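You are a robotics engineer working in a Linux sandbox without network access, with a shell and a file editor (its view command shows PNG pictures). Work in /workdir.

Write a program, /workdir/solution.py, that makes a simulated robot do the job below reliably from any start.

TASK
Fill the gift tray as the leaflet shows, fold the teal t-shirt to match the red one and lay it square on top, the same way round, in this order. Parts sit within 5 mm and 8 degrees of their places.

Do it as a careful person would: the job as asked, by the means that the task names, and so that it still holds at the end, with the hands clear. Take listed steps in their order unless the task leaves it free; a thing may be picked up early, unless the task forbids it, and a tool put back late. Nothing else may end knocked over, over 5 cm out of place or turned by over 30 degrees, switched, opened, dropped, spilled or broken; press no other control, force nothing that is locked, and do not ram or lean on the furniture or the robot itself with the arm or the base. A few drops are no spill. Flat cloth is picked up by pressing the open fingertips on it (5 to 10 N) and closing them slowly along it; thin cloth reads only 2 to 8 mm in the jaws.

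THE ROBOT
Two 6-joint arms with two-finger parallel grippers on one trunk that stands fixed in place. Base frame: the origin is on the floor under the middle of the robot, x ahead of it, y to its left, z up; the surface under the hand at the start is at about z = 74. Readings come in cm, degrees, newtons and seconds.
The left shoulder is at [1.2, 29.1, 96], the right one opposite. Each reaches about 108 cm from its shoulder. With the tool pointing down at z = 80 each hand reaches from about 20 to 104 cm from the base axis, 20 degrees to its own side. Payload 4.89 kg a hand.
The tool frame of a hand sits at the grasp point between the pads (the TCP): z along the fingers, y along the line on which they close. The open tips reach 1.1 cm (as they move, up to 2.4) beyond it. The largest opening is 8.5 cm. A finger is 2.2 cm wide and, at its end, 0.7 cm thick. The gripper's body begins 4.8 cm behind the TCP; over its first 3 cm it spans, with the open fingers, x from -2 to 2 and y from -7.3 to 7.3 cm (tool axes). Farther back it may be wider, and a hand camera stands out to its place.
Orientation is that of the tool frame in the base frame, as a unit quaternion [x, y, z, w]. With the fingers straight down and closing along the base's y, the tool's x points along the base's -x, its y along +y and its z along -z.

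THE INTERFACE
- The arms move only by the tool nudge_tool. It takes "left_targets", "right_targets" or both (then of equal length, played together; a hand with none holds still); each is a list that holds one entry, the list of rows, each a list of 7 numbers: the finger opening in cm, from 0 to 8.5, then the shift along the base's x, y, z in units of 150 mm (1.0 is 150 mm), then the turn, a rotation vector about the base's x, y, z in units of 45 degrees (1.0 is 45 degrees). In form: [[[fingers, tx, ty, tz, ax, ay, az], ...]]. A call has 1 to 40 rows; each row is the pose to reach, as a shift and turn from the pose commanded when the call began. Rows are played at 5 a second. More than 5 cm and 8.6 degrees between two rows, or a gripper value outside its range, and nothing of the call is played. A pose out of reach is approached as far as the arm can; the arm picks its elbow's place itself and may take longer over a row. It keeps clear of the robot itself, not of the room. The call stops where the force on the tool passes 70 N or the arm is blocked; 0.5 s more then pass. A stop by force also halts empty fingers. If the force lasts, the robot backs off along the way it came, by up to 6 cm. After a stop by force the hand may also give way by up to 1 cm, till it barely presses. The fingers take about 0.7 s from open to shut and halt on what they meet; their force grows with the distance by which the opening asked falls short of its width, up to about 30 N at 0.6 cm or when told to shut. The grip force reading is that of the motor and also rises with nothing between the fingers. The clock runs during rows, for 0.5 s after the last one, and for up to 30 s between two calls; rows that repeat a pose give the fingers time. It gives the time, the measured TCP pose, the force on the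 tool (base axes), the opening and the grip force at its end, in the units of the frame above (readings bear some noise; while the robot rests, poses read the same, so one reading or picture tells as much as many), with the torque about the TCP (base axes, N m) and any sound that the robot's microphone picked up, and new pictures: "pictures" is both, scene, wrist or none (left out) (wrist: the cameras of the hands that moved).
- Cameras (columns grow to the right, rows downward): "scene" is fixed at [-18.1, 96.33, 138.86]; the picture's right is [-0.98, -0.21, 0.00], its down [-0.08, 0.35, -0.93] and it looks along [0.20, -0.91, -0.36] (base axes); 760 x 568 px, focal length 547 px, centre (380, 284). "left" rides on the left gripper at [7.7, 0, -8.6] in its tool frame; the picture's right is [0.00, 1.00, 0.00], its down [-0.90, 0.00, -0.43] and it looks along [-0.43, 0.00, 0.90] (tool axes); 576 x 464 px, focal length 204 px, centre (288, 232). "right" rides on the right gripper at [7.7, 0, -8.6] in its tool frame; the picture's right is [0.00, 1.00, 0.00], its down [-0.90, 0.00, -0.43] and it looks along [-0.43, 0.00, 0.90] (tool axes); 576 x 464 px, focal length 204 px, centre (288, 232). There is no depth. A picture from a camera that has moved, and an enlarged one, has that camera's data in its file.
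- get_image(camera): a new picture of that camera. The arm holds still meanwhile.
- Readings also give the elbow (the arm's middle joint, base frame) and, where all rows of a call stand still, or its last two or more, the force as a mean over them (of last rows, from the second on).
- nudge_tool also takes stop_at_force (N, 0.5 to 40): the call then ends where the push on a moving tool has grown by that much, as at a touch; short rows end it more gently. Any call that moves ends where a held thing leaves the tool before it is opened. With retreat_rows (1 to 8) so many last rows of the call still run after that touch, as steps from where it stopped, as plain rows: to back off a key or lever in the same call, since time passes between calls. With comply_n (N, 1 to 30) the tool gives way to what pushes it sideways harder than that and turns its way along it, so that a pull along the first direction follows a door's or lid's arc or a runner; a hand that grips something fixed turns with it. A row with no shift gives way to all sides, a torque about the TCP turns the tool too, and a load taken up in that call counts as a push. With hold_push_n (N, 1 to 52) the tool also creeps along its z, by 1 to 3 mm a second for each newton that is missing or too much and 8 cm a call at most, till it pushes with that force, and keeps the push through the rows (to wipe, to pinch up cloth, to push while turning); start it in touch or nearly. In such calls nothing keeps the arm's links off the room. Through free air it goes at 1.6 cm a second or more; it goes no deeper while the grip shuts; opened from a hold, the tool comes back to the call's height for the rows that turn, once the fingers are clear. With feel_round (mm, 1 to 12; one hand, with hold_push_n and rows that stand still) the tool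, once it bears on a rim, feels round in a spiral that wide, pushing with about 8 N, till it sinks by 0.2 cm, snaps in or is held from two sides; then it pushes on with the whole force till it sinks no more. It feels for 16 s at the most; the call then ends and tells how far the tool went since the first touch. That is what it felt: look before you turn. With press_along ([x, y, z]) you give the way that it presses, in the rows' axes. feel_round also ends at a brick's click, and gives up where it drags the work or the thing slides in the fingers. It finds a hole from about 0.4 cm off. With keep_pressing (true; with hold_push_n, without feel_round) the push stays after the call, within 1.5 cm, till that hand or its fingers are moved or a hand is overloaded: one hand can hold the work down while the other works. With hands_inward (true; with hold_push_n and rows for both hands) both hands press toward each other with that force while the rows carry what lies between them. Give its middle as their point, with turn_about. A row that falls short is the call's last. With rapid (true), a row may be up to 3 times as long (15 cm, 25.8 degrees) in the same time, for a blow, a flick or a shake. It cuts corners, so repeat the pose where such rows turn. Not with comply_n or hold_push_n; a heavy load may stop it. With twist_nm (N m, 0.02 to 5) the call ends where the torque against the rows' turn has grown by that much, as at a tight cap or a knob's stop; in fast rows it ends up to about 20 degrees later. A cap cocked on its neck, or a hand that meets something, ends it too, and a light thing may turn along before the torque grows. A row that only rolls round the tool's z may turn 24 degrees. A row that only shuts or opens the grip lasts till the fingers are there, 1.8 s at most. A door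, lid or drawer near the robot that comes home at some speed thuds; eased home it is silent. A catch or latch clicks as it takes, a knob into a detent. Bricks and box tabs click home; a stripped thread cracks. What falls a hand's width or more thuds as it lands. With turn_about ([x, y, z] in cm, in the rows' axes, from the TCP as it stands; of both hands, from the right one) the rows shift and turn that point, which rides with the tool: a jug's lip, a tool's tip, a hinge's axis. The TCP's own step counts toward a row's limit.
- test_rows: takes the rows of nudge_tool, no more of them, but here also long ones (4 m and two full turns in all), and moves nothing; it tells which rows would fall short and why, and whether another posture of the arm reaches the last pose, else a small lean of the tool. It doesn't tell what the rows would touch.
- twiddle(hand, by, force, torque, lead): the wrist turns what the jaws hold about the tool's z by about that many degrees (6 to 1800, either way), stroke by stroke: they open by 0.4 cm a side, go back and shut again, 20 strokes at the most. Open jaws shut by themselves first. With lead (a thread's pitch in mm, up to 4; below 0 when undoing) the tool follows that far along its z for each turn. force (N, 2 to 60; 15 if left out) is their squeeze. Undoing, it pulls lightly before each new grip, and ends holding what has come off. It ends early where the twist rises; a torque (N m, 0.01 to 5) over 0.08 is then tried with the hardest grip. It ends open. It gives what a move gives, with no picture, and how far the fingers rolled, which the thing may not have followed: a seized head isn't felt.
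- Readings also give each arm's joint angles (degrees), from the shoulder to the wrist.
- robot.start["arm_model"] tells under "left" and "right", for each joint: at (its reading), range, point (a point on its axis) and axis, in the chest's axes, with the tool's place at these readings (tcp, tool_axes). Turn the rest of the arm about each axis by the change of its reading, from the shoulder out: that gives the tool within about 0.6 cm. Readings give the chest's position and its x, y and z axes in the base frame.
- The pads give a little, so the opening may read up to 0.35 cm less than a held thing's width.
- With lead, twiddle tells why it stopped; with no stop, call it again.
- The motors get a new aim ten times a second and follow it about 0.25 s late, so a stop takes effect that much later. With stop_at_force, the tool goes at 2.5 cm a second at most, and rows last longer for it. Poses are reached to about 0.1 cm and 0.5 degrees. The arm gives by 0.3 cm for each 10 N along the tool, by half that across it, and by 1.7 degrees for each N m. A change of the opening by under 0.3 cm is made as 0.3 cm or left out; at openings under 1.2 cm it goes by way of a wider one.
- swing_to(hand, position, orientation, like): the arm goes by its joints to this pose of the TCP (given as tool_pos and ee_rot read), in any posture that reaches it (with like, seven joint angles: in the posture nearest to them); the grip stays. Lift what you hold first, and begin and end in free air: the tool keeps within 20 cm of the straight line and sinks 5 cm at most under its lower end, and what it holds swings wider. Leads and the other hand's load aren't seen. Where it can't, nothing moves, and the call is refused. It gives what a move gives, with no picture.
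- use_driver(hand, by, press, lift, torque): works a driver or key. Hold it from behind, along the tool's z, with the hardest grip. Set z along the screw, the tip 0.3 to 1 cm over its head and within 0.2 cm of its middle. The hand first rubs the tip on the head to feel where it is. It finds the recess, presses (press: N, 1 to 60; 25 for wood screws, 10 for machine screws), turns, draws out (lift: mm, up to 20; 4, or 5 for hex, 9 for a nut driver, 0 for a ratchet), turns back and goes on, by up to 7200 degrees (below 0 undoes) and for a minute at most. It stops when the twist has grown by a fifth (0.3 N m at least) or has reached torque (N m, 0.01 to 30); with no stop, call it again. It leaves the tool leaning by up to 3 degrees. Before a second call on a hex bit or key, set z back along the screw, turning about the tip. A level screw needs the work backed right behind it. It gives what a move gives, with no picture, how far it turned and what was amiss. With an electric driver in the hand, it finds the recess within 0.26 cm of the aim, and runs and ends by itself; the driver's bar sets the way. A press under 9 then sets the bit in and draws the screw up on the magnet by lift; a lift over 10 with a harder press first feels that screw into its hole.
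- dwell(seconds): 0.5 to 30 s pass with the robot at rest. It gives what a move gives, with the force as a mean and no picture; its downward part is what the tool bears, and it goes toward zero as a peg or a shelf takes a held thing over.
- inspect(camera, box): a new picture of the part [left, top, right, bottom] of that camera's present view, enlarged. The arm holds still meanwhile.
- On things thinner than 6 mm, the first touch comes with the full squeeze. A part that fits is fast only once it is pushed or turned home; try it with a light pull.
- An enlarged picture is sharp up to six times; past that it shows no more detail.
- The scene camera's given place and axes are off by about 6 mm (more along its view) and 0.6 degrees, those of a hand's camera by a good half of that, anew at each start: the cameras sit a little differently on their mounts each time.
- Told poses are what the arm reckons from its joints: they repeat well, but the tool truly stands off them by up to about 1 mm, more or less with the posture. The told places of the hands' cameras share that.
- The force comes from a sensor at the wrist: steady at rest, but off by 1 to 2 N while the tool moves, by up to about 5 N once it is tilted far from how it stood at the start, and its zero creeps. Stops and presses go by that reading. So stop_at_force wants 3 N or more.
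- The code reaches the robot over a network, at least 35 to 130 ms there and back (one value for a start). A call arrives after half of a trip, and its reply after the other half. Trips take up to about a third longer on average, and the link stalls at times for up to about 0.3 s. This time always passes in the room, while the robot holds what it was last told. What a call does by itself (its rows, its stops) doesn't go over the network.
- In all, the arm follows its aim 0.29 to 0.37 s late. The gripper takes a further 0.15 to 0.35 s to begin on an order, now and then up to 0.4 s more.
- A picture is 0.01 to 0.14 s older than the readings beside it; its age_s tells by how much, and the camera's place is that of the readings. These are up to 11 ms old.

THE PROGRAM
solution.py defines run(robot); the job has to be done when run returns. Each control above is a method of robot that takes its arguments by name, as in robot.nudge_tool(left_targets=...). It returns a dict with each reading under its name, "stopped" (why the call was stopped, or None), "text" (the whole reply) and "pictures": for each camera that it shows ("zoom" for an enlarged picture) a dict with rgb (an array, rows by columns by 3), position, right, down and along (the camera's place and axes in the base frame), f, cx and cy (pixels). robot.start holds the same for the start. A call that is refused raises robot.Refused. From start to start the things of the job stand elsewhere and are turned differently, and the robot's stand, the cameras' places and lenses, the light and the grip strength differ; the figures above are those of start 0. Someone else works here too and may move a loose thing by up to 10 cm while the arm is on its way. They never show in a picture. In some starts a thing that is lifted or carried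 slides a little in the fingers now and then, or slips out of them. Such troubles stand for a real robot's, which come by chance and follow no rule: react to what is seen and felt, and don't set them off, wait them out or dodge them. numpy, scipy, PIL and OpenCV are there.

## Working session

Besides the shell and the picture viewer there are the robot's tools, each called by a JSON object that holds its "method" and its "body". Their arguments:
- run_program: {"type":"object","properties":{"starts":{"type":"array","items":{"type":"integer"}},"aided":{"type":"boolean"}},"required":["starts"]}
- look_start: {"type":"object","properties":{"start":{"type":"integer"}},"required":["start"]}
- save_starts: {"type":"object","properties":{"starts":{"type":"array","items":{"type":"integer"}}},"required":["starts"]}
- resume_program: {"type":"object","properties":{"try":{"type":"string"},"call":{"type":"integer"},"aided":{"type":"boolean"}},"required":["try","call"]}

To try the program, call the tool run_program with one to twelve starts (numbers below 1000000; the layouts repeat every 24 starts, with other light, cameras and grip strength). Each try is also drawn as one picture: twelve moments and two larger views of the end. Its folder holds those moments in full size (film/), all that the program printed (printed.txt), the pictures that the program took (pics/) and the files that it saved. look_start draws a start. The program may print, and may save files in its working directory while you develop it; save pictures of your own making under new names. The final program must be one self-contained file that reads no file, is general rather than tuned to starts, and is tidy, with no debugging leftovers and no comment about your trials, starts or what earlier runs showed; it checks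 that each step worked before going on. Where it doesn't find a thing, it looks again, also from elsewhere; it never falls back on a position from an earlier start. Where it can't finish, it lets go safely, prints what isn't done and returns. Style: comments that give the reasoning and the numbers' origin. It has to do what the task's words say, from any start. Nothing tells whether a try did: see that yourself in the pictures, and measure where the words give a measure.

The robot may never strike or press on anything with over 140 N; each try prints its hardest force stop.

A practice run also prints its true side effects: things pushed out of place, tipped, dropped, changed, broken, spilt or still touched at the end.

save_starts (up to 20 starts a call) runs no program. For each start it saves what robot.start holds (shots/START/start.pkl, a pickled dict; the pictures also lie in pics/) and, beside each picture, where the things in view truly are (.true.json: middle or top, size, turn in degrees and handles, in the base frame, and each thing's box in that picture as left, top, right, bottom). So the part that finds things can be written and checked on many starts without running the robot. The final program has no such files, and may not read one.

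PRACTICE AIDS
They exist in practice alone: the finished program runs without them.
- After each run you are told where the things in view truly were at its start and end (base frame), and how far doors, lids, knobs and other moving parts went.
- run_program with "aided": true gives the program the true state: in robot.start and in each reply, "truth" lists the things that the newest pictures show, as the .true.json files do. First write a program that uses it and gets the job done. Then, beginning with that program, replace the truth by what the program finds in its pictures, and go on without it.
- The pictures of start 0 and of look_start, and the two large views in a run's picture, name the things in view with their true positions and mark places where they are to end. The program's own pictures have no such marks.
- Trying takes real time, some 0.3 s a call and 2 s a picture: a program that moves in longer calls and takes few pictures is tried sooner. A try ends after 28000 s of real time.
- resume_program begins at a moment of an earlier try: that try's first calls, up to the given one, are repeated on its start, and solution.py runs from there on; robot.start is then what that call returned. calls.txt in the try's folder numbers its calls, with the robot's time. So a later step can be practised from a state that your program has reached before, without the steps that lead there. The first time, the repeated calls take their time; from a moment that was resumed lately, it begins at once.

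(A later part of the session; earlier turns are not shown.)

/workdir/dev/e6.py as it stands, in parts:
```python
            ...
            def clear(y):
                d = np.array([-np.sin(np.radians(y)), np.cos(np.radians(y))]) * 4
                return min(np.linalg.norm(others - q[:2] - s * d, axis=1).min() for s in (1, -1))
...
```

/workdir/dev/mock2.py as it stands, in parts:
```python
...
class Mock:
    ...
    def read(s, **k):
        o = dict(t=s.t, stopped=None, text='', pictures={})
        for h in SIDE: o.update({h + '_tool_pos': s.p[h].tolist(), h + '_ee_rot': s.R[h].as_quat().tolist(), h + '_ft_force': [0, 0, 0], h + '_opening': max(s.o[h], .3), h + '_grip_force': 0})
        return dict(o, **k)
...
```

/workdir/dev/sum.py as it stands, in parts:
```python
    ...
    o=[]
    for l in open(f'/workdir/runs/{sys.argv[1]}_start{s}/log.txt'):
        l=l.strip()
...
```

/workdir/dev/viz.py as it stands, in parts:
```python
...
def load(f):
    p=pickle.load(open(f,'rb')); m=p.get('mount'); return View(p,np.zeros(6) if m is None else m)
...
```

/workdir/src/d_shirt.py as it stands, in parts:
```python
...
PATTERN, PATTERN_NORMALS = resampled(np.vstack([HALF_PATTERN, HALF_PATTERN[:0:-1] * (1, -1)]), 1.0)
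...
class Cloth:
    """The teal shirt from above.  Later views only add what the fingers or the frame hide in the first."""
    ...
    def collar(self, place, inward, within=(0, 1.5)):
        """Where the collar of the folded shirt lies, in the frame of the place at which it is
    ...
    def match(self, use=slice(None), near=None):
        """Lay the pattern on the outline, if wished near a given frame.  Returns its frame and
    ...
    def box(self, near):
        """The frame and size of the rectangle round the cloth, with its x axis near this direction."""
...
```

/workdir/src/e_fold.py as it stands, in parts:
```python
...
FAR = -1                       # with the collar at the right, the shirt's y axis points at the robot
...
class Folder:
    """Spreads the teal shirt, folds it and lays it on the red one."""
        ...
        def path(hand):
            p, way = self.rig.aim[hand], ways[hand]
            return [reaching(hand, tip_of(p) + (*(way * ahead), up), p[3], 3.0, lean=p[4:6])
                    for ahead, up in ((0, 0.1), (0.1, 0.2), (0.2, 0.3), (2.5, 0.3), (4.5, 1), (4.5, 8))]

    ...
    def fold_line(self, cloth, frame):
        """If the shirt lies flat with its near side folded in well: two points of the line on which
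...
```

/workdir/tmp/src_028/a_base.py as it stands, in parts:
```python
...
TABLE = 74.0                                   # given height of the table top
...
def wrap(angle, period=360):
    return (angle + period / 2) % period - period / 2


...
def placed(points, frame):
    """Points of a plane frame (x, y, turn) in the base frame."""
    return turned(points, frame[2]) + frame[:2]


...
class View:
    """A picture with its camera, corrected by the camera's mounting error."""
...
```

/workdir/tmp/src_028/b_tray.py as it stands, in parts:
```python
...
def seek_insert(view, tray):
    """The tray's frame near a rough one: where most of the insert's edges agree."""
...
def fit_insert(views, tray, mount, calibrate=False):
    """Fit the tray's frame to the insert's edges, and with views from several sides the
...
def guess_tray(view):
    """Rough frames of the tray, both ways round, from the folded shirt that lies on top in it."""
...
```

```bash
cd /workdir; ls runs/028_start101 | head; ls runs/028_start101/pics | sed -n '1,8p;$p'; ls runs/028_start101/pics | wc -l; sed -n '200,215p' runs/028_start101/calls.txt | cut -c1-300; cat runs/028_start101/pics/$(ls runs/028_start101/pics | grep json | tail -1); cat dev/viz.py dev/ortho.py
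```

```text
calls.txt
film
film.png
pics
printed.txt
solution.py
000_left.json
000_left.png
000_right.json
000_right.png
000_scene.json
000_scene.png
004_right.json
004_right.png
998_right.png
540
200 322.9 s nudge_tool
201 323.0 s get_image
202 323.1 s get_image
203 324.8 s nudge_tool
204 327.5 s nudge_tool
205 329.9 s nudge_tool
206 329.9 s get_image
207 332.0 s nudge_tool
208 332.1 s get_image
209 335.5 s nudge_tool
210 335.6 s test_rows
211 339.6 s nudge_tool
212 341.3 s nudge_tool
213 345.6 s nudge_tool
214 347.9 s nudge_tool
215 352.6 s nudge_tool
{"position": [56.73, -19.29, 85.15], "right": [-0.9178, 0.0511, -0.3938], "down": [-0.2092, 0.7808, 0.5887], "along": [0.3375, 0.6227, -0.7059], "f": 204.2, "cx": 288.0, "cy": 232.0, "age_s": 0.079}import pickle,glob,time,sys
exec(''.join(open('/workdir/src/'+f).read() for f in ('a_base.py','b_tray.py','d_shirt.py')))
np.set_printoptions(precision=1,suppress=True,linewidth=200)
def load(f):
    p=pickle.load(open(f,'rb')); m=p.get('mount'); return View(p,np.zeros(6) if m is None else m)
def draw(files,label='',S=6,X=(50,116),Y=(-40,40),z=74.4,match=True):
    V=[load(f) for f in files]; G=at_height(np.stack(np.meshgrid(np.arange(X[1],X[0],-1/S),np.arange(Y[1],Y[0],-1/S),indexing='ij'),-1),z)
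    ims=np.array([v.sample(v.rgb,G) for v in V]); ok=np.array([v.sample(v.mask('teal')*255,G)>127 for v in V])*1000+(ims.sum(-1)>120)*100-np.arange(len(V))[:,None,None]
    im=np.take_along_axis(ims,ok.argmax(0)[None,...,None],0)[0][...,::-1].copy()
    im=np.clip(im*(200/np.percentile(im,80)),0,255).astype(np.uint8)
    px=lambda p:(int((Y[1]-p[1])*S),int((X[1]-p[0])*S))
    if match:
      try:
        c=Cloth(V); fr,fit=c.match(); label+=f' a{c.area:.0f} m{fit.sum():.0f} pr{c.print.sum()*CELL**2:.0f}'
        for p,w in zip(placed(PATTERN,fr),fit): cv2.circle(im,px(p),1,(0,0,255) if w>.5 else (60,60,60),-1)
        for p,d,q in c.corners(): cv2.circle(im,px(p),5,(255,0,255),1); cv2.putText(im,f'{q*9.9:.0f}',px(p-2.5*unit(d)),0,.4,(160,0,160),1)
      except GiveUp: pass
    for t in V[0].picture.get('truth') or []:
        if t['name']=='teal t-shirt':
            for n,p in zip('ABSTN',t['own_corners']+[t['neck']]): cv2.putText(im,n,px(p),0,.45,(0,255,255),1)
    cv2.putText(im,label,(3,13),0,.45,(0,0,0),3); cv2.putText(im,label,(3,13),0,.45,(255,255,255),1); return im
def sheet(ims,n,out='/workdir/tmp/m2.png'):
    ims=list(ims)
    while len(ims)%n: ims.append(ims[0]*0)
    cv2.imwrite(out,np.vstack([np.hstack(ims[i:i+n]) for i in range(0,len(ims),n)]))
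import re
exec(open('/workdir/dev/viz.py').read())
# in-tray result from straight above, grid of 2.5 cm; red rectangle = red shirt
ims=[]; S=13; n=int(sys.argv[1])
for a in sys.argv[2:]:
    run,s=a.split(':'); D=f'/workdir/runs/{run}_start{s}/'; L=open(D+'log.txt').read().split('\n'); tr=None
    for i,l in enumerate(L):
        if 'fit_insert ->' in l: tr=np.array(re.search(r'\[(.*?)\]',l)[1].replace(',',' ').split(),float)
        if 'peek_rz' in l or 'check_pile_rz' in l:
            v=load(D+l.split()[-1]+'.pkl'); G=np.stack(np.meshgrid(np.arange(15,-14,-1/S),np.arange(13,-13,-1/S),indexing='ij'),-1)
            im=v.sample(v.rgb,at_height(placed(G+PILE_MIDDLE,tr),PILE_TOP+2))[...,::-1].copy(); im=np.clip(im*(150/np.percentile(im[100:280,60:280,1],50)),0,255).astype(np.uint8)
            px=lambda p:(int((13-p[1])*S),int((15-p[0])*S))
            cv2.rectangle(im,px(PILE_SIZE/2),px(-PILE_SIZE/2),(0,0,255),1); cv2.line(im,px((15,0)),px((-14,0)),(255,255,255),1)
            for t in v.picture.get('truth') or []:
                if t['name']=='teal t-shirt':
                    for p in t['corners']+[t['neck']]: cv2.circle(im,px(local(p[:2],tr)-PILE_MIDDLE),3,(0,255,255),-1)
            cv2.putText(im,s,(3,16),0,.6,(255,255,255),2); ims.append(im)
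sheet(ims,n)
```

```bash
cd /workdir; cat > dev/clean.py <<'EOF'
"""Offline reading of a clean run: pictures in order, with the camera calibrated as the program does."""
import json,re,os
exec(open('/workdir/dev/viz.py').read()); exec(open('/workdir/src/c_fill.py').read()); exec(open('/workdir/src/e_fold.py').read())
def pictures(D):
    out=[]
    for f in glob.glob(D+'pics/*.json'):
        n,cam=os.path.basename(f)[:-5].split('_',1)
        if int(n): out.append((int(n),cam,f))
    return sorted(out)
def pic(f):
    p=json.load(open(f)); p['rgb']=cv2.imread(f[:-4]+'png')[...,::-1].copy(); return p
def calibrated(D):
    P=pictures(D); z=np.zeros(6); first=View(pic(P[0][2]),z); Z=[View(pic(f),z) for n,c,f in P if c=='zoom'][:7]
    for k in (0,1):
        for g in guess_tray(first):
            t,_,sh=fit_insert([Z[k]],seek_insert(Z[k],g),z,True)
            if sh>.35:
                t,m,sh=fit_insert(Z[k+1:k+5],t,z,True)
                if sh>.55: return t,m
    return t,z
def scans(D,m):
    P=[x for x in pictures(D) if x[1]=='right']; J=[json.load(open(f)) for n,c,f in P]
    for i in range(len(P)-1):
        a,b=J[i]['position'],J[i+1]['position']
        if abs(a[2]-116.7)<1.2 and abs(a[1]+3)<1 and abs(b[1]+10)<4 and b[2]>114: yield P[i][0],[View(pic(P[k][2]),m) for k in (i,i+1)]
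EOF
cat > dev/line.py <<'EOF'
exec(open('/workdir/dev/clean.py').read())
import builtins
LOG=[]
def print(*a): LOG.append(' '.join(map(str,a)))
np.set_printoptions(precision=2)
for s in sys.argv[2:]:
    D=f'/workdir/runs/{sys.argv[1]}_start{s}/'; t,m=calibrated(D); edge=59.8 if t[0]<86 else 64.8; o=[]
    fo=Folder.__new__(Folder); fo.edge=edge; keep=[]
    for n,V in scans(D,m):
        try: c=Cloth(V)
        except Setback: o.append(f'{n}:none'); continue
        fr,size=c.box(90); LOG.clear()
        if c.area<520 and c.area>.85*size.prod(): txt=f'parcel{size}'
        elif 700<c.area<900 and size[0]>40 and size[1]<25:
            c=Cloth(V,TABLE+.6); fr,size=c.box(90); col=c.collar(placed((-size[0]/2,0),fr),fr[2]); txt=f'strip{size} {c.area/size.prod():.2f} '+LOG[-1][7:]
        else:
            laid=np.array([edge+.5+9.8,3-21.65,90]); f2,fit2=c.match(FAR*PATTERN[:,1]>-5,laid); f1,fit1=c.match()
            if fit2.sum()>=fit1.sum()-8 and fit2.sum()>45:
                ok=fo.fold_line(c,f2) is not None; txt=f"L{fit2.sum():.0f} {LOG[-1][14:].replace('half ','').replace('len ','')[:60]}"+' OK'*ok
            else: txt=f'a{c.area:.0f} m{fit1.sum():.0f} t{wrap(90-f1[2]):.0f}'
        o.append(f'{n}:{txt}'); keep.append((n,txt,[dict(v.picture,mount=m) for v in V]))
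    pickle.dump((t,m,edge,keep),open(f'/workdir/tmp/line_{s}.pkl','wb'))
    builtins.print('==',s,t,len(o)); builtins.print(' | '.join(o))
EOF
(python3 dev/line.py 028 101 103 105 107 109 111 > tmp/l1.txt 2>&1 &  python3 dev/line.py 028 100 102 104 106 108 110 > tmp/l2.txt 2>&1; wait); cat tmp/l1.txt tmp/l2.txt | sed -e 's/ print \([0-9]*\)\.[0-9]*/ p\1/g' -e 's/  */ /g'
```

```text
== 101 [ 88.52 -52.81 0.03] 53
167:a370 m30 t-83 | 214:strip[44.96 22.73] 0.72 fit 0.43 [1.21 2.65] 7.2 | 240:a694 m42 t-86 | 267:a798 m38 t-40 | 293:a1109 m77 t-131 | 319:a1064 m81 t-46 | 335:L70 0.61 0.90 41.9 [7.49 8.75] res 0.6 p0 | 351:L85 0.94 0.99 43.6 [9.05 7.89] res 0.4 p46 | 367:L86 0.97 0.99 43.3 [10.5 8.18] res 0.5 p0 OK | 376:strip[43.89 19.31] 0.94 fit 0.86 [ 0.02 -0.52] 2.9 | 390:parcel[22.6 19.87] | 410:parcel[22.7 19.83] | 430:a537 m40 t95 | 448:a359 m25 t49 | 465:a361 m26 t129 | 501:a605 m43 t54 | 526:strip[49.1 23.76] 0.64 fit 0.46 [-0.82 2.53] -0.2 | 542:L77 1.00 0.82 42.5 [10.48 11.08] res 0.6 p49 | 558:L80 0.95 0.98 43.2 [10.21 7.62] res 0.5 p0 OK | 567:strip[43.64 19.73] 0.94 fit 0.95 [0.05 0.13] 0.1 | 581:parcel[22.15 20.89] | 600:parcel[22.37 20.73] | 620:a567 m45 t-94 | 637:a362 m23 t-28 | 654:a361 m23 t-30 | 687:strip[45.37 24.03] 0.70 fit 0.46 [0.31 1.86] 8.0 | 712:a1169 m92 t97 | 727:a941 m47 t-90 | 743:L88 0.99 0.99 43.8 [9.72 8.75] res 0.6 p54 | 758:L70 0.92 1.00 43.2 [10.76 8.15] res 0.5 p0 OK | 768:strip[44. 22.79] 0.85 fit 0.88 [-0.1 1.25] -0.0 | 775:strip[44.06 22.81] 0.84 fit 0.88 [-0.02 1.16] 0.5 | 779:strip[44.06 22.76] 0.85 fit 0.86 [-0.09 1.11] 0.9 | 804:a915 m72 t-53 | 818:a290 m25 t151 | 822:a290 m25 t151 | 855:a929 m63 t159 | 880:a897 m58 t-45 | 895:L50 0.75 0.41 44.7 [10.44 5.24] res 1.3 p53 | 910:L69 1.00 0.66 42.0 [9.24 6.4 ] res 0.2 p0 | 926:L86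 0.99 0.91 42.9 [10.07 6.46] res 0.4 p39 | 941:L87 1.00 0.84 43.5 [10.78 8.19] res 0.3 p0 | 956:L87 1.00 0.85 43.5 [10.8 6.21] res 0.5 p50 | 972:L86 1.00 0.84 43.4 [9.6 7.98] res 0.8 p0 | 987:L71 1.00 0.85 42.5 [11.41 7.7 ] res 0.3 p54 | 1002:L78 0.98 0.76 43.0 [10.22 5.24] res 0.7 p0 | 1027:a957 m79 t-41 | 1042:L57 0.45 0.67 41.8 [9.65 5.86] res 0.4 p0 | 1057:L74 1.00 0.90 43.4 [9.77 7.1 ] res 0.3 p45 | 1073:L77 0.99 0.78 42.9 [10.21 7.81] res 0.5 p0 | 1088:L83 1.00 0.87 43.2 [10.29 8.18] res 0.3 p52 | 1103:L66 0.90 0.82 42.7 [10.29 8.62] res 0.4 p0 | 1119:L50 0.99 0.82 41.7 [9.94 7.02] res 0.8 p42
== 103 [ 88.58 -57.95 0.11] 17
149:a382 m35 t-145 | 197:L48 0.51 0.30 40.3 [2.76 8.47] res 0.8 p16 | 224:strip[49.58 23.35] 0.65 fit 0.23 [-0.18 1.95] 0.1 | 241:a565 m31 t57 | 268:strip[48.89 23.24] 0.67 fit 0.09 [0.43 2.89] -0.2 | 284:a764 m40 t-94 | 311:strip[49.36 21.61] 0.68 fit 0.23 [0.13 0.32] 6.6 | 328:a712 m43 t2 | 354:a866 m68 t-49 | 369:a278 m23 t-136 | 373:a278 m23 t-137 | 407:a1035 m83 t91 | 423:L81 0.99 0.93 42.6 [10.15 8.04] res 0.6 p12 | 439:L88 0.93 1.00 43.5 [9.96 8.84] res 0.5 p0 OK | 448:strip[43.81 18.84] 0.93 fit 0.72 [-0.24 -0.73] -3.2 | 462:parcel[22.57 18.98] | 482:parcel[22.55 18.86]
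== 105 [ 83.5 -57.98 0.25] 8
147:a373 m34 t-143 | 195:a994 m77 t-51 | 212:L80 0.80 0.97 42.7 [10.91 9.04] res 0.5 p0 | 229:L91 1.00 0.96 43.6 [10.11 7.47] res 0.5 p42 | 245:L82 1.00 0.99 43.2 [9.46 7.31] res 0.5 p0 OK | 255:strip[44.05 19.68] 0.90 fit 0.96 [0.06 0.48] 0.6 | 270:parcel[22.5 19.78] | 290:parcel[22.63 20.07]
== 107 [ 83.55 -57.93 -0.22] 25
164:a375 m31 t-153 | 208:strip[49.93 24.87] 0.60 fit 0.42 [-0.57 2.56] 0.7 | 235:a1068 m67 t-131 | 261:a981 m75 t-46 | 277:a355 m31 t86 | 281:a355 m30 t87 | 319:a470 m34 t-15 | 344:a598 m40 t131 | 370:a734 m39 t-33 | 396:a888 m59 t24 | 411:L88 0.98 0.99 43.1 [10.3 9.93] res 0.4 p0 OK | 421:strip[43.69 20. ] 0.93 fit 0.96 [0.44 0.57] 4.1 | 434:parcel[21.77 20.41] | 454:parcel[21.7 20.52] | 474:a551 m44 t-179 | 492:a256 m19 t-29 | 509:a256 m17 t-26 | 542:a857 m54 t-132 | 567:a1011 m71 t-52 | 583:L65 0.73 0.94 42.3 [8.6 9.06] res 0.5 p0 | 598:L91 1.00 0.99 43.5 [9.11 9.39] res 0.4 p47 | 614:L79 0.85 0.97 42.3 [9.55 7.79] res 0.6 p0 OK | 623:strip[43.08 19.24] 0.92 fit 0.8 [0.22 0.37] -2.4 | 636:parcel[22.48 19.63] | 656:parcel[22.44 19.61]
== 109 [ 83.51 -58.03 -0.23] 6
147:a374 m34 t-133 | 195:a1017 m73 t-48 | 212:L73 0.92 0.92 42.2 [9.47 7.78] res 0.5 p0 OK | 223:strip[43.82 18.65] 0.90 fit 0.87 [-0. -0.29] -0.8 | 237:parcel[22.94 18.75] | 258:parcel[23.04 18.76]
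== 111 [ 83.47 -58.02 -0.17] 12
175:a372 m31 t-101 | 219:a998 m58 t-45 | 235:L54 0.70 1.00 41.1 [8.67 8.7 ] res 0.8 p0 | 252:L61 0.50 0.92 41.7 [7.76 7.85] res 0.5 p55 | 268:L50 0.78 0.98 41.6 [8.83 7.08] res 0.5 p0 | 285:L71 0.91 0.93 43.2 [9.82 7.46] res 0.6 p47 | 301:L76 0.75 0.96 43.3 [9.53 8.2 ] res 0.5 p0 | 318:L68 0.92 0.87 43.2 [9.15 7.88] res 0.6 p45 | 334:L76 0.92 1.00 43.0 [9.44 7.97] res 0.6 p0 OK | 343:strip[43.56 18.77] 0.93 fit 0.84 [-0.05 0.58] -1.3 | 357:parcel[22.76 18.95] | 377:parcel[22.72 18.99]
== 100 [ 83.43 -57.85 0.24] 26
148:a372 m30 t-88 | 193:strip[45.03 24.09] 0.65 fit 0.38 [-0.38 2.47] 1.4 | 220:strip[50.78 24.67] 0.66 fit 0.0 [-0. -1.5] -6.0 | 246:a1061 m77 t93 | 273:a1036 m60 t-39 | 289:L51 1.00 0.21 42.1 [10.63 4.52] res 0.4 p16 | 306:L48 0.82 0.81 41.3 [ 6.8 12.45] res 8.0 p0 | 332:a635 m37 t161 | 358:strip[50.32 24.18] 0.66 fit 0.0 [-0. -1.5] -6.0 | 375:a761 m44 t-94 | 400:strip[48.58 22.94] 0.67 fit 0.18 [-0.28 2.7 ] 0.8 | 426:a920 m68 t-52 | 441:L59 1.00 0.91 41.6 [10.54 7.23] res 0.5 p0 OK | 451:strip[43.29 19.7 ] 0.92 fit 0.95 [ 0.19 -0.16] -1.6 | 464:parcel[22.43 19.93] | 484:parcel[22.38 19.7 ] | 504:a545 m43 t88 | 525:a295 m21 t51 | 542:a295 m21 t-137 | 578:a602 m37 t-39 | 603:a938 m68 t-54 | 619:a1004 m44 t-7 | 634:L80 0.87 0.92 43.1 [9.03 6.85] res 0.9 p0 OK | 644:strip[43.21 19.11] 0.91 fit 0.87 [-0.08 0.73] 1.4 | 657:parcel[22.73 19.79] | 677:parcel[22.64 19.75]
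== 102 [ 88.48 -53.06 -0.22] 11
148:a355 m30 t-122 | 195:a902 m54 t29 | 212:L60 0.98 0.81 42.5 [11.99 8.36] res 0.7 p47 | 229:L62 0.83 0.96 42.8 [7.82 7.77] res 0.7 p0 | 246:L64 0.99 0.90 43.2 [9.35 7.65] res 0.6 p44 | 262:L50 0.86 0.33 43.4 [7.96 5.96] res 1.0 p0 | 279:L50 1.00 0.52 42.0 [9.27 5.14] res 0.8 p35 | 295:L51 0.88 0.95 42.4 [9.22 7.89] res 0.8 p0 OK | 305:strip[42.6 19.43] 0.91 fit 0.79 [-0.28 0.23] 2.8 | 319:parcel[21.66 20.13] | 339:parcel[21.62 19.99]
== 104 [ 88.51 -52.93 -0.08] 22
148:a367 m30 t-97 | 196:a663 m40 t63 | 223:a898 m69 t-129 | 249:a988 m73 t87 | 276:a1030 m82 t87 | 302:a617 m51 t50 | 328:strip[48.63 23.78] 0.66 fit 0.0 [ 0. -1.5] -6.0 | 353:a979 m81 t-43 | 369:L61 0.97 0.54 42.0 [ 6.84 10.96] res 0.6 p19 | 385:L58 0.95 0.86 42.8 [9.04 8.64] res 0.4 p0 OK | 395:strip[43.7 18.62] 0.90 fit 0.73 [-0.14 0.74] 7.4 | 408:parcel[22.36 19.33] | 428:parcel[22.32 19.34] | 448:a520 m40 t-87 | 466:a417 m25 t78 | 483:a416 m25 t78 | 516:a904 m62 t90 | 541:a922 m66 t-56 | 557:L57 0.95 0.88 40.9 [10.04 7.45] res 0.3 p0 OK | 566:strip[43.41 19.65] 0.91 fit 0.95 [ 0.49 -0.01] -5.7 | 580:parcel[23.12 20.5 ] | 599:parcel[23.34 20.25]
== 106 [ 88.45 -53.07 -0.21] 10
161:a360 m30 t-87 | 208:L49 0.97 0.35 41.4 [7.6 4.01] res 1.3 p19 | 236:a838 m58 t-43 | 253:a931 m42 t2 | 269:L56 1.00 0.30 42.8 [9.05 5.97] res 0.6 p0 | 287:L62 1.00 0.44 41.3 [11.18 3.83] res 9.1 p49 | 303:L85 0.95 0.96 43.1 [9.72 8.06] res 0.3 p0 OK | 313:strip[43.81 19.74] 0.92 fit 0.89 [-0.09 0.53] 0.8 | 327:parcel[22.66 19.67] | 347:parcel[22.67 19.65]
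== 108 [ 83.52 -63.01 -0.09] 32
147:a385 m33 t-154 | 192:L53 0.98 0.43 40.6 [14.7 8.63] res 0.8 p49 | 209:L62 0.99 0.70 42.0 [9.8 8.34] res 0.7 p0 | 226:L76 1.00 0.79 43.2 [9.51 7.56] res 0.4 p40 | 243:L72 0.95 0.95 42.8 [9.57 7.98] res 0.6 p0 OK | 253:strip[43.05 18.93] 0.93 fit 0.85 [-0.22 0.41] 1.4 | 267:parcel[22.3 19.15] | 287:parcel[22.43 19.26] | 308:parcel[25.93 21.99] | 326:a333 m22 t116 | 344:a331 m23 t26 | 378:a1116 m88 t87 | 403:a939 m75 t-47 | 419:L57 1.00 0.89 41.7 [10.29 4.76] res 0.4 p0 | 435:L95 0.99 0.98 43.3 [9.64 9.21] res 0.4 p46 | 451:L84 0.99 0.99 42.8 [10.45 8.27] res 0.4 p0 OK | 460:strip[43.56 20.01] 0.93 fit 0.97 [-0.09 -0.17] 0.4 | 474:parcel[22.52 20.44] | 494:parcel[22.36 20.42] | 513:a568 m43 t98 | 531:a397 m28 t-39 | 548:a400 m27 t-39 | 584:a600 m33 t-88 | 609:a608 m50 t-87 | 634:a921 m59 t-56 | 650:a912 m45 t-88 | 665:L63 0.97 0.29 43.4 [11.46 5.24] res 1.1 p0 | 681:L63 0.90 0.95 41.8 [11.17 7.27] res 0.6 p54 | 696:L88 1.00 0.94 43.4 [9.66 7.28] res 0.6 p0 OK | 705:strip[43.73 19.32] 0.94 fit 0.87 [-0.14 0.43] 2.2 | 719:parcel[22.5 19.9] | 738:parcel[22.6 19.69]
== 110 [ 83.51 -58.01 -0.31] 8
165:a384 m33 t-142 | 208:a612 m34 t-85 | 235:a944 m69 t-126 | 262:a1028 m65 t-55 | 278:L71 0.96 0.99 42.8 [10.3 9.31] res 0.4 p0 OK | 288:strip[43.87 20.2 ] 0.90 fit 0.97 [-0.04 -0.23] -0.2 | 302:parcel[23.18 20.27] | 322:parcel[23.31 20.06]
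```

```bash
cd /workdir; ls; ls src dev; cmp solution.py tmp/final_028.py && echo same; wc solution.py; ls -d runs/* 2>/dev/null | tail -20; ls -d */ 
```

```text
build.sh
dev
final.sh
pics
runs
shots
solution.py
src
start0
tmp
dev:
after.py
axis.py
cal.py
clean.py
common.py
corn.py
corn2.py
corn3.py
corn4.py
corn5.py
cross.py
decide.py
drift.py
e1.py
e2.py
e3.py
e4.py
e5.py
e6.py
e7.py
ends.py
flip.py
harness.py
held.py
kin.py
late.py
lib0.py
line.py
mock.py
mock2.py
mont.py
neck.py
ortho.py
p1.py
p10.py
p11.py
p2.py
p3.py
p4.py
p5.py
p6.py
p7.py
p8.py
p9.py
prof.py
scans.py
shakes.py
show.py
side.py
side2.py
strap.py
strip.py
sum.py
tail.py
tools.py
trail.py
viz.py

src:
a_base.py
b_tray.py
c_fill.py
d_shirt.py
e_fold.py
same
 1543 10628 83465 solution.py
runs/025_start71
runs/026_start68
runs/027_start49
runs/027_start54
runs/027_start59
runs/027_start64
runs/027_start69
runs/027_start70
runs/028_start100
runs/028_start101
runs/028_start102
runs/028_start103
runs/028_start104
runs/028_start105
runs/028_start106
runs/028_start107
runs/028_start108
runs/028_start109
runs/028_start110
runs/028_start111
dev/
pics/
runs/
shots/
src/
start0/
tmp/
```

```bash
cd /workdir; cat solution.py | sed -n 1,420p
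```

```text
"""Fill the gift tray, then fold the teal t-shirt and lay it on the red one.

1. The right hand sets the five parts into their pockets, in the leaflet's order.
2. The shirt is hung by its corners and laid down until its outline can be told, then
   laid by one side until it lies flat and face down.
3. Both sides are folded in and the hem is brought up to the collar.
4. Only the right hand reaches the tray, so the tray is drawn up to the folded shirt, both
   hands turn the shirt over onto the red one, and the tray is put back.
Every step is looked at afterwards; a fold that is not neat is shaken out and made again.

Lengths are in cm, angles in degrees, places in the base frame.  Everything is
found with the two hand cameras, since the fixed camera is often blocked.
"""
from contextlib import suppress

import cv2
import numpy as np
from scipy import ndimage
from scipy.optimize import least_squares
from scipy.spatial import cKDTree
from scipy.spatial.transform import Rotation

TABLE = 74.0                                   # given height of the table top
SIDE = {'left': 1, 'right': -1}                # sign of y on each hand's side
OTHER = {'left': 'right', 'right': 'left'}
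ARM_FOOT = {'left': (6.0, 42.0), 'right': (6.0, -42.0)}   # first joint's axis, from the arm model
UPRIGHT_REACH = 90.0     # the arm model gives 92.6 from that axis with the fingers straight down
OPEN = 8.5
CAMERA_ARM = 7.7         # the camera stands this far behind the fingers of an upright hand


class GiveUp(Exception):
    """A step cannot be finished; the text says why."""


class Setback(Exception):
    """A move with the cloth went wrong; the work goes on from whatever lies there."""


def unit(angle):
    return np.array([np.cos(np.radians(angle)), np.sin(np.radians(angle))])


def bearing(vector):
    return float(np.degrees(np.arctan2(vector[1], vector[0])))


def wrap(angle, period=360):
    return (angle + period / 2) % period - period / 2


def turned(points, angle):
    c, s = unit(angle)
    return np.asarray(points, float) @ np.array([[c, s], [-s, c]])


def placed(points, frame):
    """Points of a plane frame (x, y, turn) in the base frame."""
    return turned(points, frame[2]) + frame[:2]


def local(points, frame):
    return turned(np.asarray(points, float) - frame[:2], -frame[2])


def at_height(points, z):
    points = np.asarray(points, float)
    return np.concatenate([points, np.broadcast_to(z, points.shape[:-1])[..., None]], -1)


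def norm(vectors):
    return np.linalg.norm(vectors, axis=-1)


# ------------------------------------------------------------------ moving

def tip_length(opening):
    """How far the fingertips reach past the TCP: they swing on a linkage (felt on the table)."""
    return float(np.interp(opening, [0, 2, 4, 6, OPEN], [2.45, 2.48, 2.31, 1.93, 1.16]))


def pose(xyz, yaw, opening, lean=(0, 0)):
    """A hand's pose.  At yaw 0 the jaws close along y and the camera is on the robot's side;
    lean is the direction and angle by which the fingers point away from straight down."""
    return np.array([*xyz, yaw, *lean, opening], float)


def leaning(lean):
    return Rotation.from_rotvec([lean[1], -lean[0], 0], degrees=True)


def rotation(p):
    return leaning(p[4:6]) * Rotation.from_euler('z', p[3], degrees=True) * Rotation.from_quat([0, 1, 0, 0])


def changed(p, up=0.0, opening=None):
    return pose(p[:3] + (0, 0, up), p[3], p[6] if opening is None else opening, p[4:6])


def radius(hand, xy):
    return float(norm(np.subtract(xy[:2], ARM_FOOT[hand])))


def outward(hand, xy):
    return bearing(np.subtract(xy[:2], ARM_FOOT[hand]))


def abreast(places):
    """Whether hands at {hand: xy} can be lifted: the nearer one is a wrist's width beside the other arm."""
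    near, far = sorted(places, key=lambda hand: places[hand][0])
    return SIDE[near] * (places[near] - ARM_FOOT[far]) @ unit(outward(far, places[far]) + 90) > 12


def tip_pose(tip, yaw, opening, lean=(0, 0)):
    """The pose that puts the middle of the fingertips at a point."""
    p = pose(tip, yaw, opening, lean)
    p[:3] -= rotation(p).apply([0, 0, tip_length(opening)])
    return p


def tip_of(p):
    return p[:3] + rotation(p).apply([0, 0, tip_length(p[6])])


def spare_reach(hand, p):
    """How much of the arm's length is left over at a pose; the link lengths are the arm model's."""
    along = rotation(p).apply([0, 0, 1])
    wrist = p[:3] - 24.2 * along - (*ARM_FOOT[hand], 96)
    out = np.sqrt(max(wrist[:2] @ wrist[:2] - 13.3 ** 2, 1))      # the wrist lies beside the arm's plane
    ahead = unit(bearing(wrist) + SIDE[hand] * bearing((out, 13.3)))
    return 81.7 - norm((out, wrist[2]) - 10 * unit(bearing((along[:2] @ ahead, along[2])) + 90))


def reaching(hand, tip, yaw, opening=0.0, least=0, lean=(0, 0)):
    """Fingertips at a point, with the hand leaning farther outward only as the reach calls for."""
    poses = (tip_pose(tip, yaw, opening, lean + more * unit(outward(hand, tip)))
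             for more in range(least, int(86 - norm(lean)), 2))
    return max(poses, key=lambda p: min(spare_reach(hand, p), 0.8))


def drawn_in(hand, p):
    """A pose on the way, moved towards the arm's foot if it is a little too far."""
    return pose(p[:3] - at_height(unit(outward(hand, p)), 0) * 1.2 * max(0.3 - spare_reach(hand, p), 0), p[3], p[6], p[4:6])


class Rig:
    """The robot, driven in absolute poses."""
    MAX_ROWS, MAX_TURN = 40, 8.3               # the interface allows 40 rows of 8.6 degrees

    def __init__(self, robot):
        self.robot, self.now = robot, robot.start
        self.aim = {h: pose((0, 0, 0), 0, OPEN) for h in SIDE}
        self.mount = {h: np.zeros(6) for h in SIDE}      # error of each camera's told place
        for hand in SIDE:
            self.sync(hand)

    def force(self, hand):
        return np.array(self.now[hand + '_ft_force'], float)

    def opening(self, hand):
        return self.now[hand + '_opening']

    def calibrated(self, hand):
        return self.mount[hand].any()

    def sync(self, hand):
        """Take the measured pose as the commanded one."""
        turn = Rotation.from_quat(self.now[hand + '_ee_rot'])
        along = turn.apply([0, 0, 1])
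        lean = unit(bearing(along)) * np.degrees(np.arccos(np.clip(-along[2], -1, 1)))
        yaw = bearing((leaning(lean).inv() * turn).apply([-1, 0, 0]))
        old = self.aim[hand]
        self.aim[hand] = pose(self.now[hand + '_tool_pos'], old[3] + wrap(yaw - old[3]), old[6], lean)

    def targets(self, rows):
        """{hand: [pose, ...]} as the interface wants it: shifts and turns from the present aim."""
        def row(start, p):
            turn = (rotation(p) * rotation(start).inv()).as_rotvec(degrees=True)
            return [float(np.clip(p[6], 0, OPEN)), *((p[:3] - start[:3]) / 15).tolist(), *(turn / 45).tolist()]

        return {hand + '_targets': [[row(self.aim[hand], p) for p in poses]] for hand, poses in rows.items()}

    def can(self, rows):
        """Whether these poses are in reach with the arms clear of each other."""
        return not any('fall short' in key for key in self.robot.test_rows(**self.targets(rows)))

    def play(self, rows, **options):
        """Play {hand: [pose, ...]}, one pose a row.  False if the motion was cut short."""
        for first in range(0, max(map(len, rows.values())), self.MAX_ROWS):
            chunk = {hand: poses[first:first + self.MAX_ROWS] for hand, poses in rows.items()}
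            try:
                self.now = self.robot.nudge_tool(**self.targets(chunk), **options)
            except self.robot.Refused:         # nothing of the call was played
                return False
            short = self.now['stopped'] or any('out of reach' in key for key in self.now)
            for hand, poses in rows.items():
                before, self.aim[hand] = self.aim[hand], poses[:first + self.MAX_ROWS][-1].copy()
                if short:
                    self.aim[hand][3] = (before[3] + self.aim[hand][3]) / 2
                    self.sync(hand)
            if short:
                return False
        return True

    def move(self, goals, step=4.5, hold=0, **options):
        """Go through {hand: pose or [pose, ...]}; both hands pass their n-th poses together."""
        goals = {h: np.atleast_2d(g) for h, g in goals.items()}
        most = self.MAX_TURN * (3 if options.get('rapid') else 1)
        rows = {h: [self.aim[h]] for h in goals}
        for k in range(max(map(len, goals.values()))):
            ends = {h: g[min(k, len(g) - 1)] for h, g in goals.items()}
            spans = [ends[h] - rows[h][-1] for h in goals]
            count = int(np.ceil(max(max(norm(d[:3]) / step, self.sweep(d) / most, 1) for d in spans)))
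            for hand in goals:
                leg = np.linspace(rows[hand][-1], ends[hand], count + 1)[1:]
                leg[:, 6] = ends[hand][6]
                rows[hand] += [drawn_in(hand, p) for p in leg[:-1]] + [leg[-1]]
        return self.play({h: r[1:] + [r[-1]] * hold for h, r in rows.items()}, **options)

    @staticmethod
    def sweep(span):
        """Upper bound of the turn that a change of yaw and lean makes."""
        return abs(span[3]) + norm(span[4:6])

    def look(self, hand, box=None):
        if norm(self.force(hand)) < 4:         # free and at rest, so the reading is the true aim
            self.sync(hand)
        if box is None:
            return View(self.robot.get_image(camera=hand)['pictures'][hand], self.mount[hand])
        return View(self.robot.inspect(camera=hand, box=box)['pictures']['zoom'], self.mount[hand])

    def zoom(self, hand, view, points):
        """An enlarged picture of the part of a view that holds these points."""
        pixels = view.project(points)
        size = np.array(view.rgb.shape[1::-1])
        half = np.minimum((np.ptp(pixels, axis=0) / size).max(), 1) * size / 2
        middle = np.clip((pixels.min(0) + pixels.max(0)) / 2, half, size - half)
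        return self.look(hand, [int(v) for v in (*(middle - half), *(middle + half))])


# ------------------------------------------------------------------ seeing

class View:
    """A picture with its camera, corrected by the camera's mounting error."""

    def __init__(self, picture, mount):
        self.picture, self.rgb = picture, picture['rgb']
        told = np.column_stack([picture[k] for k in ('right', 'down', 'along')])
        self.place = np.asarray(picture['position']) + told @ mount[:3]
        self.axes = told @ Rotation.from_rotvec(mount[3:], degrees=True).as_matrix()
        self.focal, self.centre = picture['f'], np.array([picture['cx'], picture['cy']]) - 0.5

    def project(self, points):
        seen = (np.asarray(points, float) - self.place) @ self.axes
        return self.centre + self.focal * seen[..., :2] / np.maximum(seen[..., 2:], 0.1)

    def ground(self, pixels, z):
        """Where the rays of these pixels meet the height z."""
        rays = at_height((np.asarray(pixels, float) - self.centre) / self.focal, 1.0) @ self.axes.T
        length = (z - self.place[2]) / np.minimum(rays[..., 2], -0.05)
        return self.place[:2] + rays[..., :2] * length[..., None]

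    def sample(self, image, points, outside=0.0):
        """Values of an image of this view at a two-dimensional array of points."""
        pixels = self.project(points).astype(np.float32)
        return cv2.remap(image, pixels[..., 0], pixels[..., 1], cv2.INTER_LINEAR,
                         borderMode=cv2.BORDER_CONSTANT, borderValue=(outside,) * 4)

    def colours(self):
        """Hue angle, strength and red brightness of each pixel, relative to the grey table.

        Logarithms of channel ratios do not change with shade, and a colour cast only shifts them.
        """
        logs = np.log(cv2.GaussianBlur(self.rgb, (3, 3), 0.6).astype(np.float32) + 4)
        red, blue = logs[..., 0] - logs[..., 1], logs[..., 2] - logs[..., 1]
        grey = np.hypot(red - 0.05, blue + 0.08) < 0.3
        if grey.any():
            grey &= logs[..., 1] >= np.median(logs[..., 1][grey])
            red, blue = red - np.median(red[grey]), blue - np.median(blue[grey])
            logs = logs - np.median(logs[..., 1][grey])
        return np.degrees(np.arctan2(blue, red)), np.hypot(red, blue), logs[..., 0]

    def mask(self, colour, slack=1.0):
        hue, spread, least = COLOURS[colour]
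        angle, strength, _ = self.colours()
        return ((abs(wrap(angle - hue)) < spread * slack) & (strength > least / slack)).astype(np.uint8)


# Hue, its spread and least strength, as View.colours measures them on the things themselves.
# Card and floor have a hue of -53 and a strength under 0.48, which the limits leave out.
# From close by the strap's leather has a bluish sheen, which takes its hue up to -15.
COLOURS = {'yellow': (-76, 15, 0.62), 'purple': (50, 28, 0.3), 'green': (-124, 20, 0.4),
           'rust': (-33, 14, 0.44), 'leather': (-29, 18, 0.42),
           'red': (-3, 14, 0.55), 'teal': (178, 30, 0.45)}


def grid(centre, half, cell):
    """Points of a top view; its rows run along x and its columns along y."""
    xs, ys = (np.arange(-h, h + cell / 2, cell) + c for c, h in zip(centre, np.broadcast_to(half, 2)))
    return np.stack(np.meshgrid(xs, ys, indexing='ij'), -1)


def blobs(mask):
    """The connected patches of a mask, largest first."""
    count, labels, stats, _ = cv2.connectedComponentsWithStats(mask.astype(np.uint8))
    return [labels == k for k in 1 + np.argsort(-stats[1:count, cv2.CC_STAT_AREA])[:12]]


def ring(centre, size, z):
    return at_height(np.array([unit(a) for a in range(0, 360, 30)]) * size + centre[:2], z)


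# ------------------------------------------------------------------ the tray and its parts

# The tray's frame has its origin in the tray's middle and x towards the shirts' collars.
# These sizes are measured in top views of the tray.
TRAY_HALF = np.array([19.25, 12.5])
INSERT_TOP, POCKET_FLOOR, RIM_TOP = TABLE + 4.2, TABLE + 3.6, TABLE + 4.5
INSERT_MIDDLE, INSERT_END = np.array([-13.3, 0.0]), -7.5
PILE_MIDDLE, PILE_SIZE, PILE_TOP = np.array([5.5, 0.0]), np.array([22.9, 18.9]), TABLE + 2.45

ANGLES = np.arange(0, 360, 5)
CIRCLE = np.array([unit(a) for a in ANGLES])
# Outlines from above.  A part's x axis points to the purse's stud or to the strap's outer end.
BANGLE = 2.65 * CIRCLE
PURSE = np.array([np.sign(c) * (1.55, 2.45) + 0.35 * c for c in turned(CIRCLE, 2.5)])
COIL_AXIS = np.array([-0.11, 0.11])            # the spiral's axis is off the middle of its outline
COIL = CIRCLE * (2.72 - 0.46 * (-ANGLES[:, None] % 360) / 360) + COIL_AXIS


class Part:
    """A kind of part, and the pocket and turn that the leaflet gives it."""

    def __init__(self, name, colour, outline, height, pocket, pocket_size, turn):
        self.name, self.colour, self.outline, self.height = name, colour, outline, height
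        self.pocket, self.pocket_size, self.turn = np.array(pocket), np.array(pocket_size), turn

    def home(self, tray):
        return np.array([*placed(self.pocket, tray), tray[2] + (self.turn or 0)])


# The leaflet's step 2 fills the back row and its step 3 the front row.
PARTS = [Part('purple bracelet', 'purple', BANGLE, 1.8, (-11.15, -8.65), (5.72, 5.72), None),
         Part('leather strap', 'rust', COIL, 2.2, (-11.15, 0), (5.72, 5.72), 90),
         Part('yellow bracelet', 'yellow', BANGLE, 1.8, (-11.15, 8.65), (5.72, 5.72), None),
         Part('red purse', 'rust', PURSE, 1.9, (-16.58, -4.63), (4.14, 6.04), 180),
         Part('green purse', 'green', PURSE, 1.9, (-16.58, 4.63), (4.14, 6.04), 180)]


def insert_edges():
    """Short pieces of the insert's edges: middle, direction to the pale side, and is it a pocket's."""
    pieces = []
    for part in PARTS:
        for out in (np.array(d) for d in ((1, 0), (-1, 0), (0, 1), (0, -1))):
            for along in (-0.22, 0.22):
                pieces.append((*(part.pocket + (out / 2 + along * out[::-1]) * part.pocket_size), *out, 1))
    for y in np.linspace(-10, 10, 7):
        pieces += [(INSERT_END, y, -1, 0, 0), (0.25 - TRAY_HALF[0], y, 1, 0, 0)]
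    for x in np.linspace(-17, -10, 4):
        pieces += [(x, side * (TRAY_HALF[1] - 0.25), 0, -side, 0) for side in (1, -1)]
    pieces = np.array(pieces)
    return pieces[:, :2], pieces[:, 2:4], pieces[:, 4] > 0


EDGE_MIDDLES, EDGE_NORMALS, EDGE_OF_POCKET = insert_edges()


def edge_contrast(view, tray, offsets):
    """For each edge piece and offset across it, how much paler its pale side is."""
    pale = np.log(cv2.GaussianBlur(view.rgb[..., 2], (3, 3), 0.7).astype(np.float32) + 8)
    tint = view.colours()[1]
    across = EDGE_MIDDLES[:, None] + offsets[:, None] * EDGE_NORMALS[:, None]

    def mean(image, shift):
        rows = [across + shift * EDGE_NORMALS[:, None] + along * EDGE_NORMALS[:, None, ::-1]
                for along in np.linspace(-0.7, 0.7, 7)]
        return np.mean([view.sample(image, at_height(placed(r, tray), INSERT_TOP), np.nan) for r in rows], 0)

    contrast = np.nan_to_num(mean(pale, 0.07) - mean(pale, -0.07))
    # A part that stands in the way has an edge too, but one side of it is coloured.
    hidden = (mean(tint, 0.25) > 0.25) | (EDGE_OF_POCKET[:, None] & (mean(tint, -0.15) > 0.4))
    return np.where(hidden, 0, np.minimum(contrast, 1.5))


def seek_insert(view, tray):
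    """The tray's frame near a rough one: where most of the insert's edges agree."""
    offsets = np.arange(-3.5, 3.51, 0.05)
    shifts = grid((0, 0), 2.5, 0.1).reshape(-1, 2)
    columns = np.rint((shifts @ EDGE_NORMALS.T - offsets[0]) / 0.05).astype(int)
    best = -1, tray
    for turn in tray[2] + np.arange(-8, 8.1, 2):
        frame = np.array([*(placed(INSERT_MIDDLE, tray) - turned(INSERT_MIDDLE, turn)), turn])
        contrast = ndimage.maximum_filter1d(np.clip(edge_contrast(view, frame, offsets), 0, 0.25), 5)
        scores = contrast[np.arange(len(contrast)), columns].sum(1)
        if scores.max() > best[0]:
            best = scores.max(), np.array([*placed(shifts[scores.argmax()], frame), turn])
    return best[1]


def fit_insert(views, tray, mount, calibrate=False):
    """Fit the tray's frame to the insert's edges, and with views from several sides the
    camera's mounting error too.  Returns both and the share of edge pieces that fit."""
    state = np.concatenate([tray, mount])
    free = 9 if calibrate else 3
    for window in (0.7, 0.4, 0.25):
        offsets, found = np.arange(-window, window, 0.02), []
        for view in views:
            view = View(view.picture, state[3:])
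            contrast = edge_contrast(view, state[:3], offsets)
            seen = contrast.max(1) > 0.08
            points = EDGE_MIDDLES + offsets[contrast.argmax(1)][:, None] * EDGE_NORMALS
            found.append((view, seen, view.project(at_height(placed(points[seen], state[:3]), INSERT_TOP))))

        def misfit(values):
            trial = np.concatenate([values, state[free:]])
            gaps = [((local(View(view.picture, trial[3:]).ground(pixels, INSERT_TOP), trial[:3])
                      - EDGE_MIDDLES[seen]) * EDGE_NORMALS[seen]).sum(1) / 0.06 for view, seen, pixels in found]
            return np.concatenate(gaps + [trial[3:] / 0.4])    # mounts are off by about 0.4 cm and degrees

        fit = least_squares(misfit, state[:free], loss='soft_l1')
```

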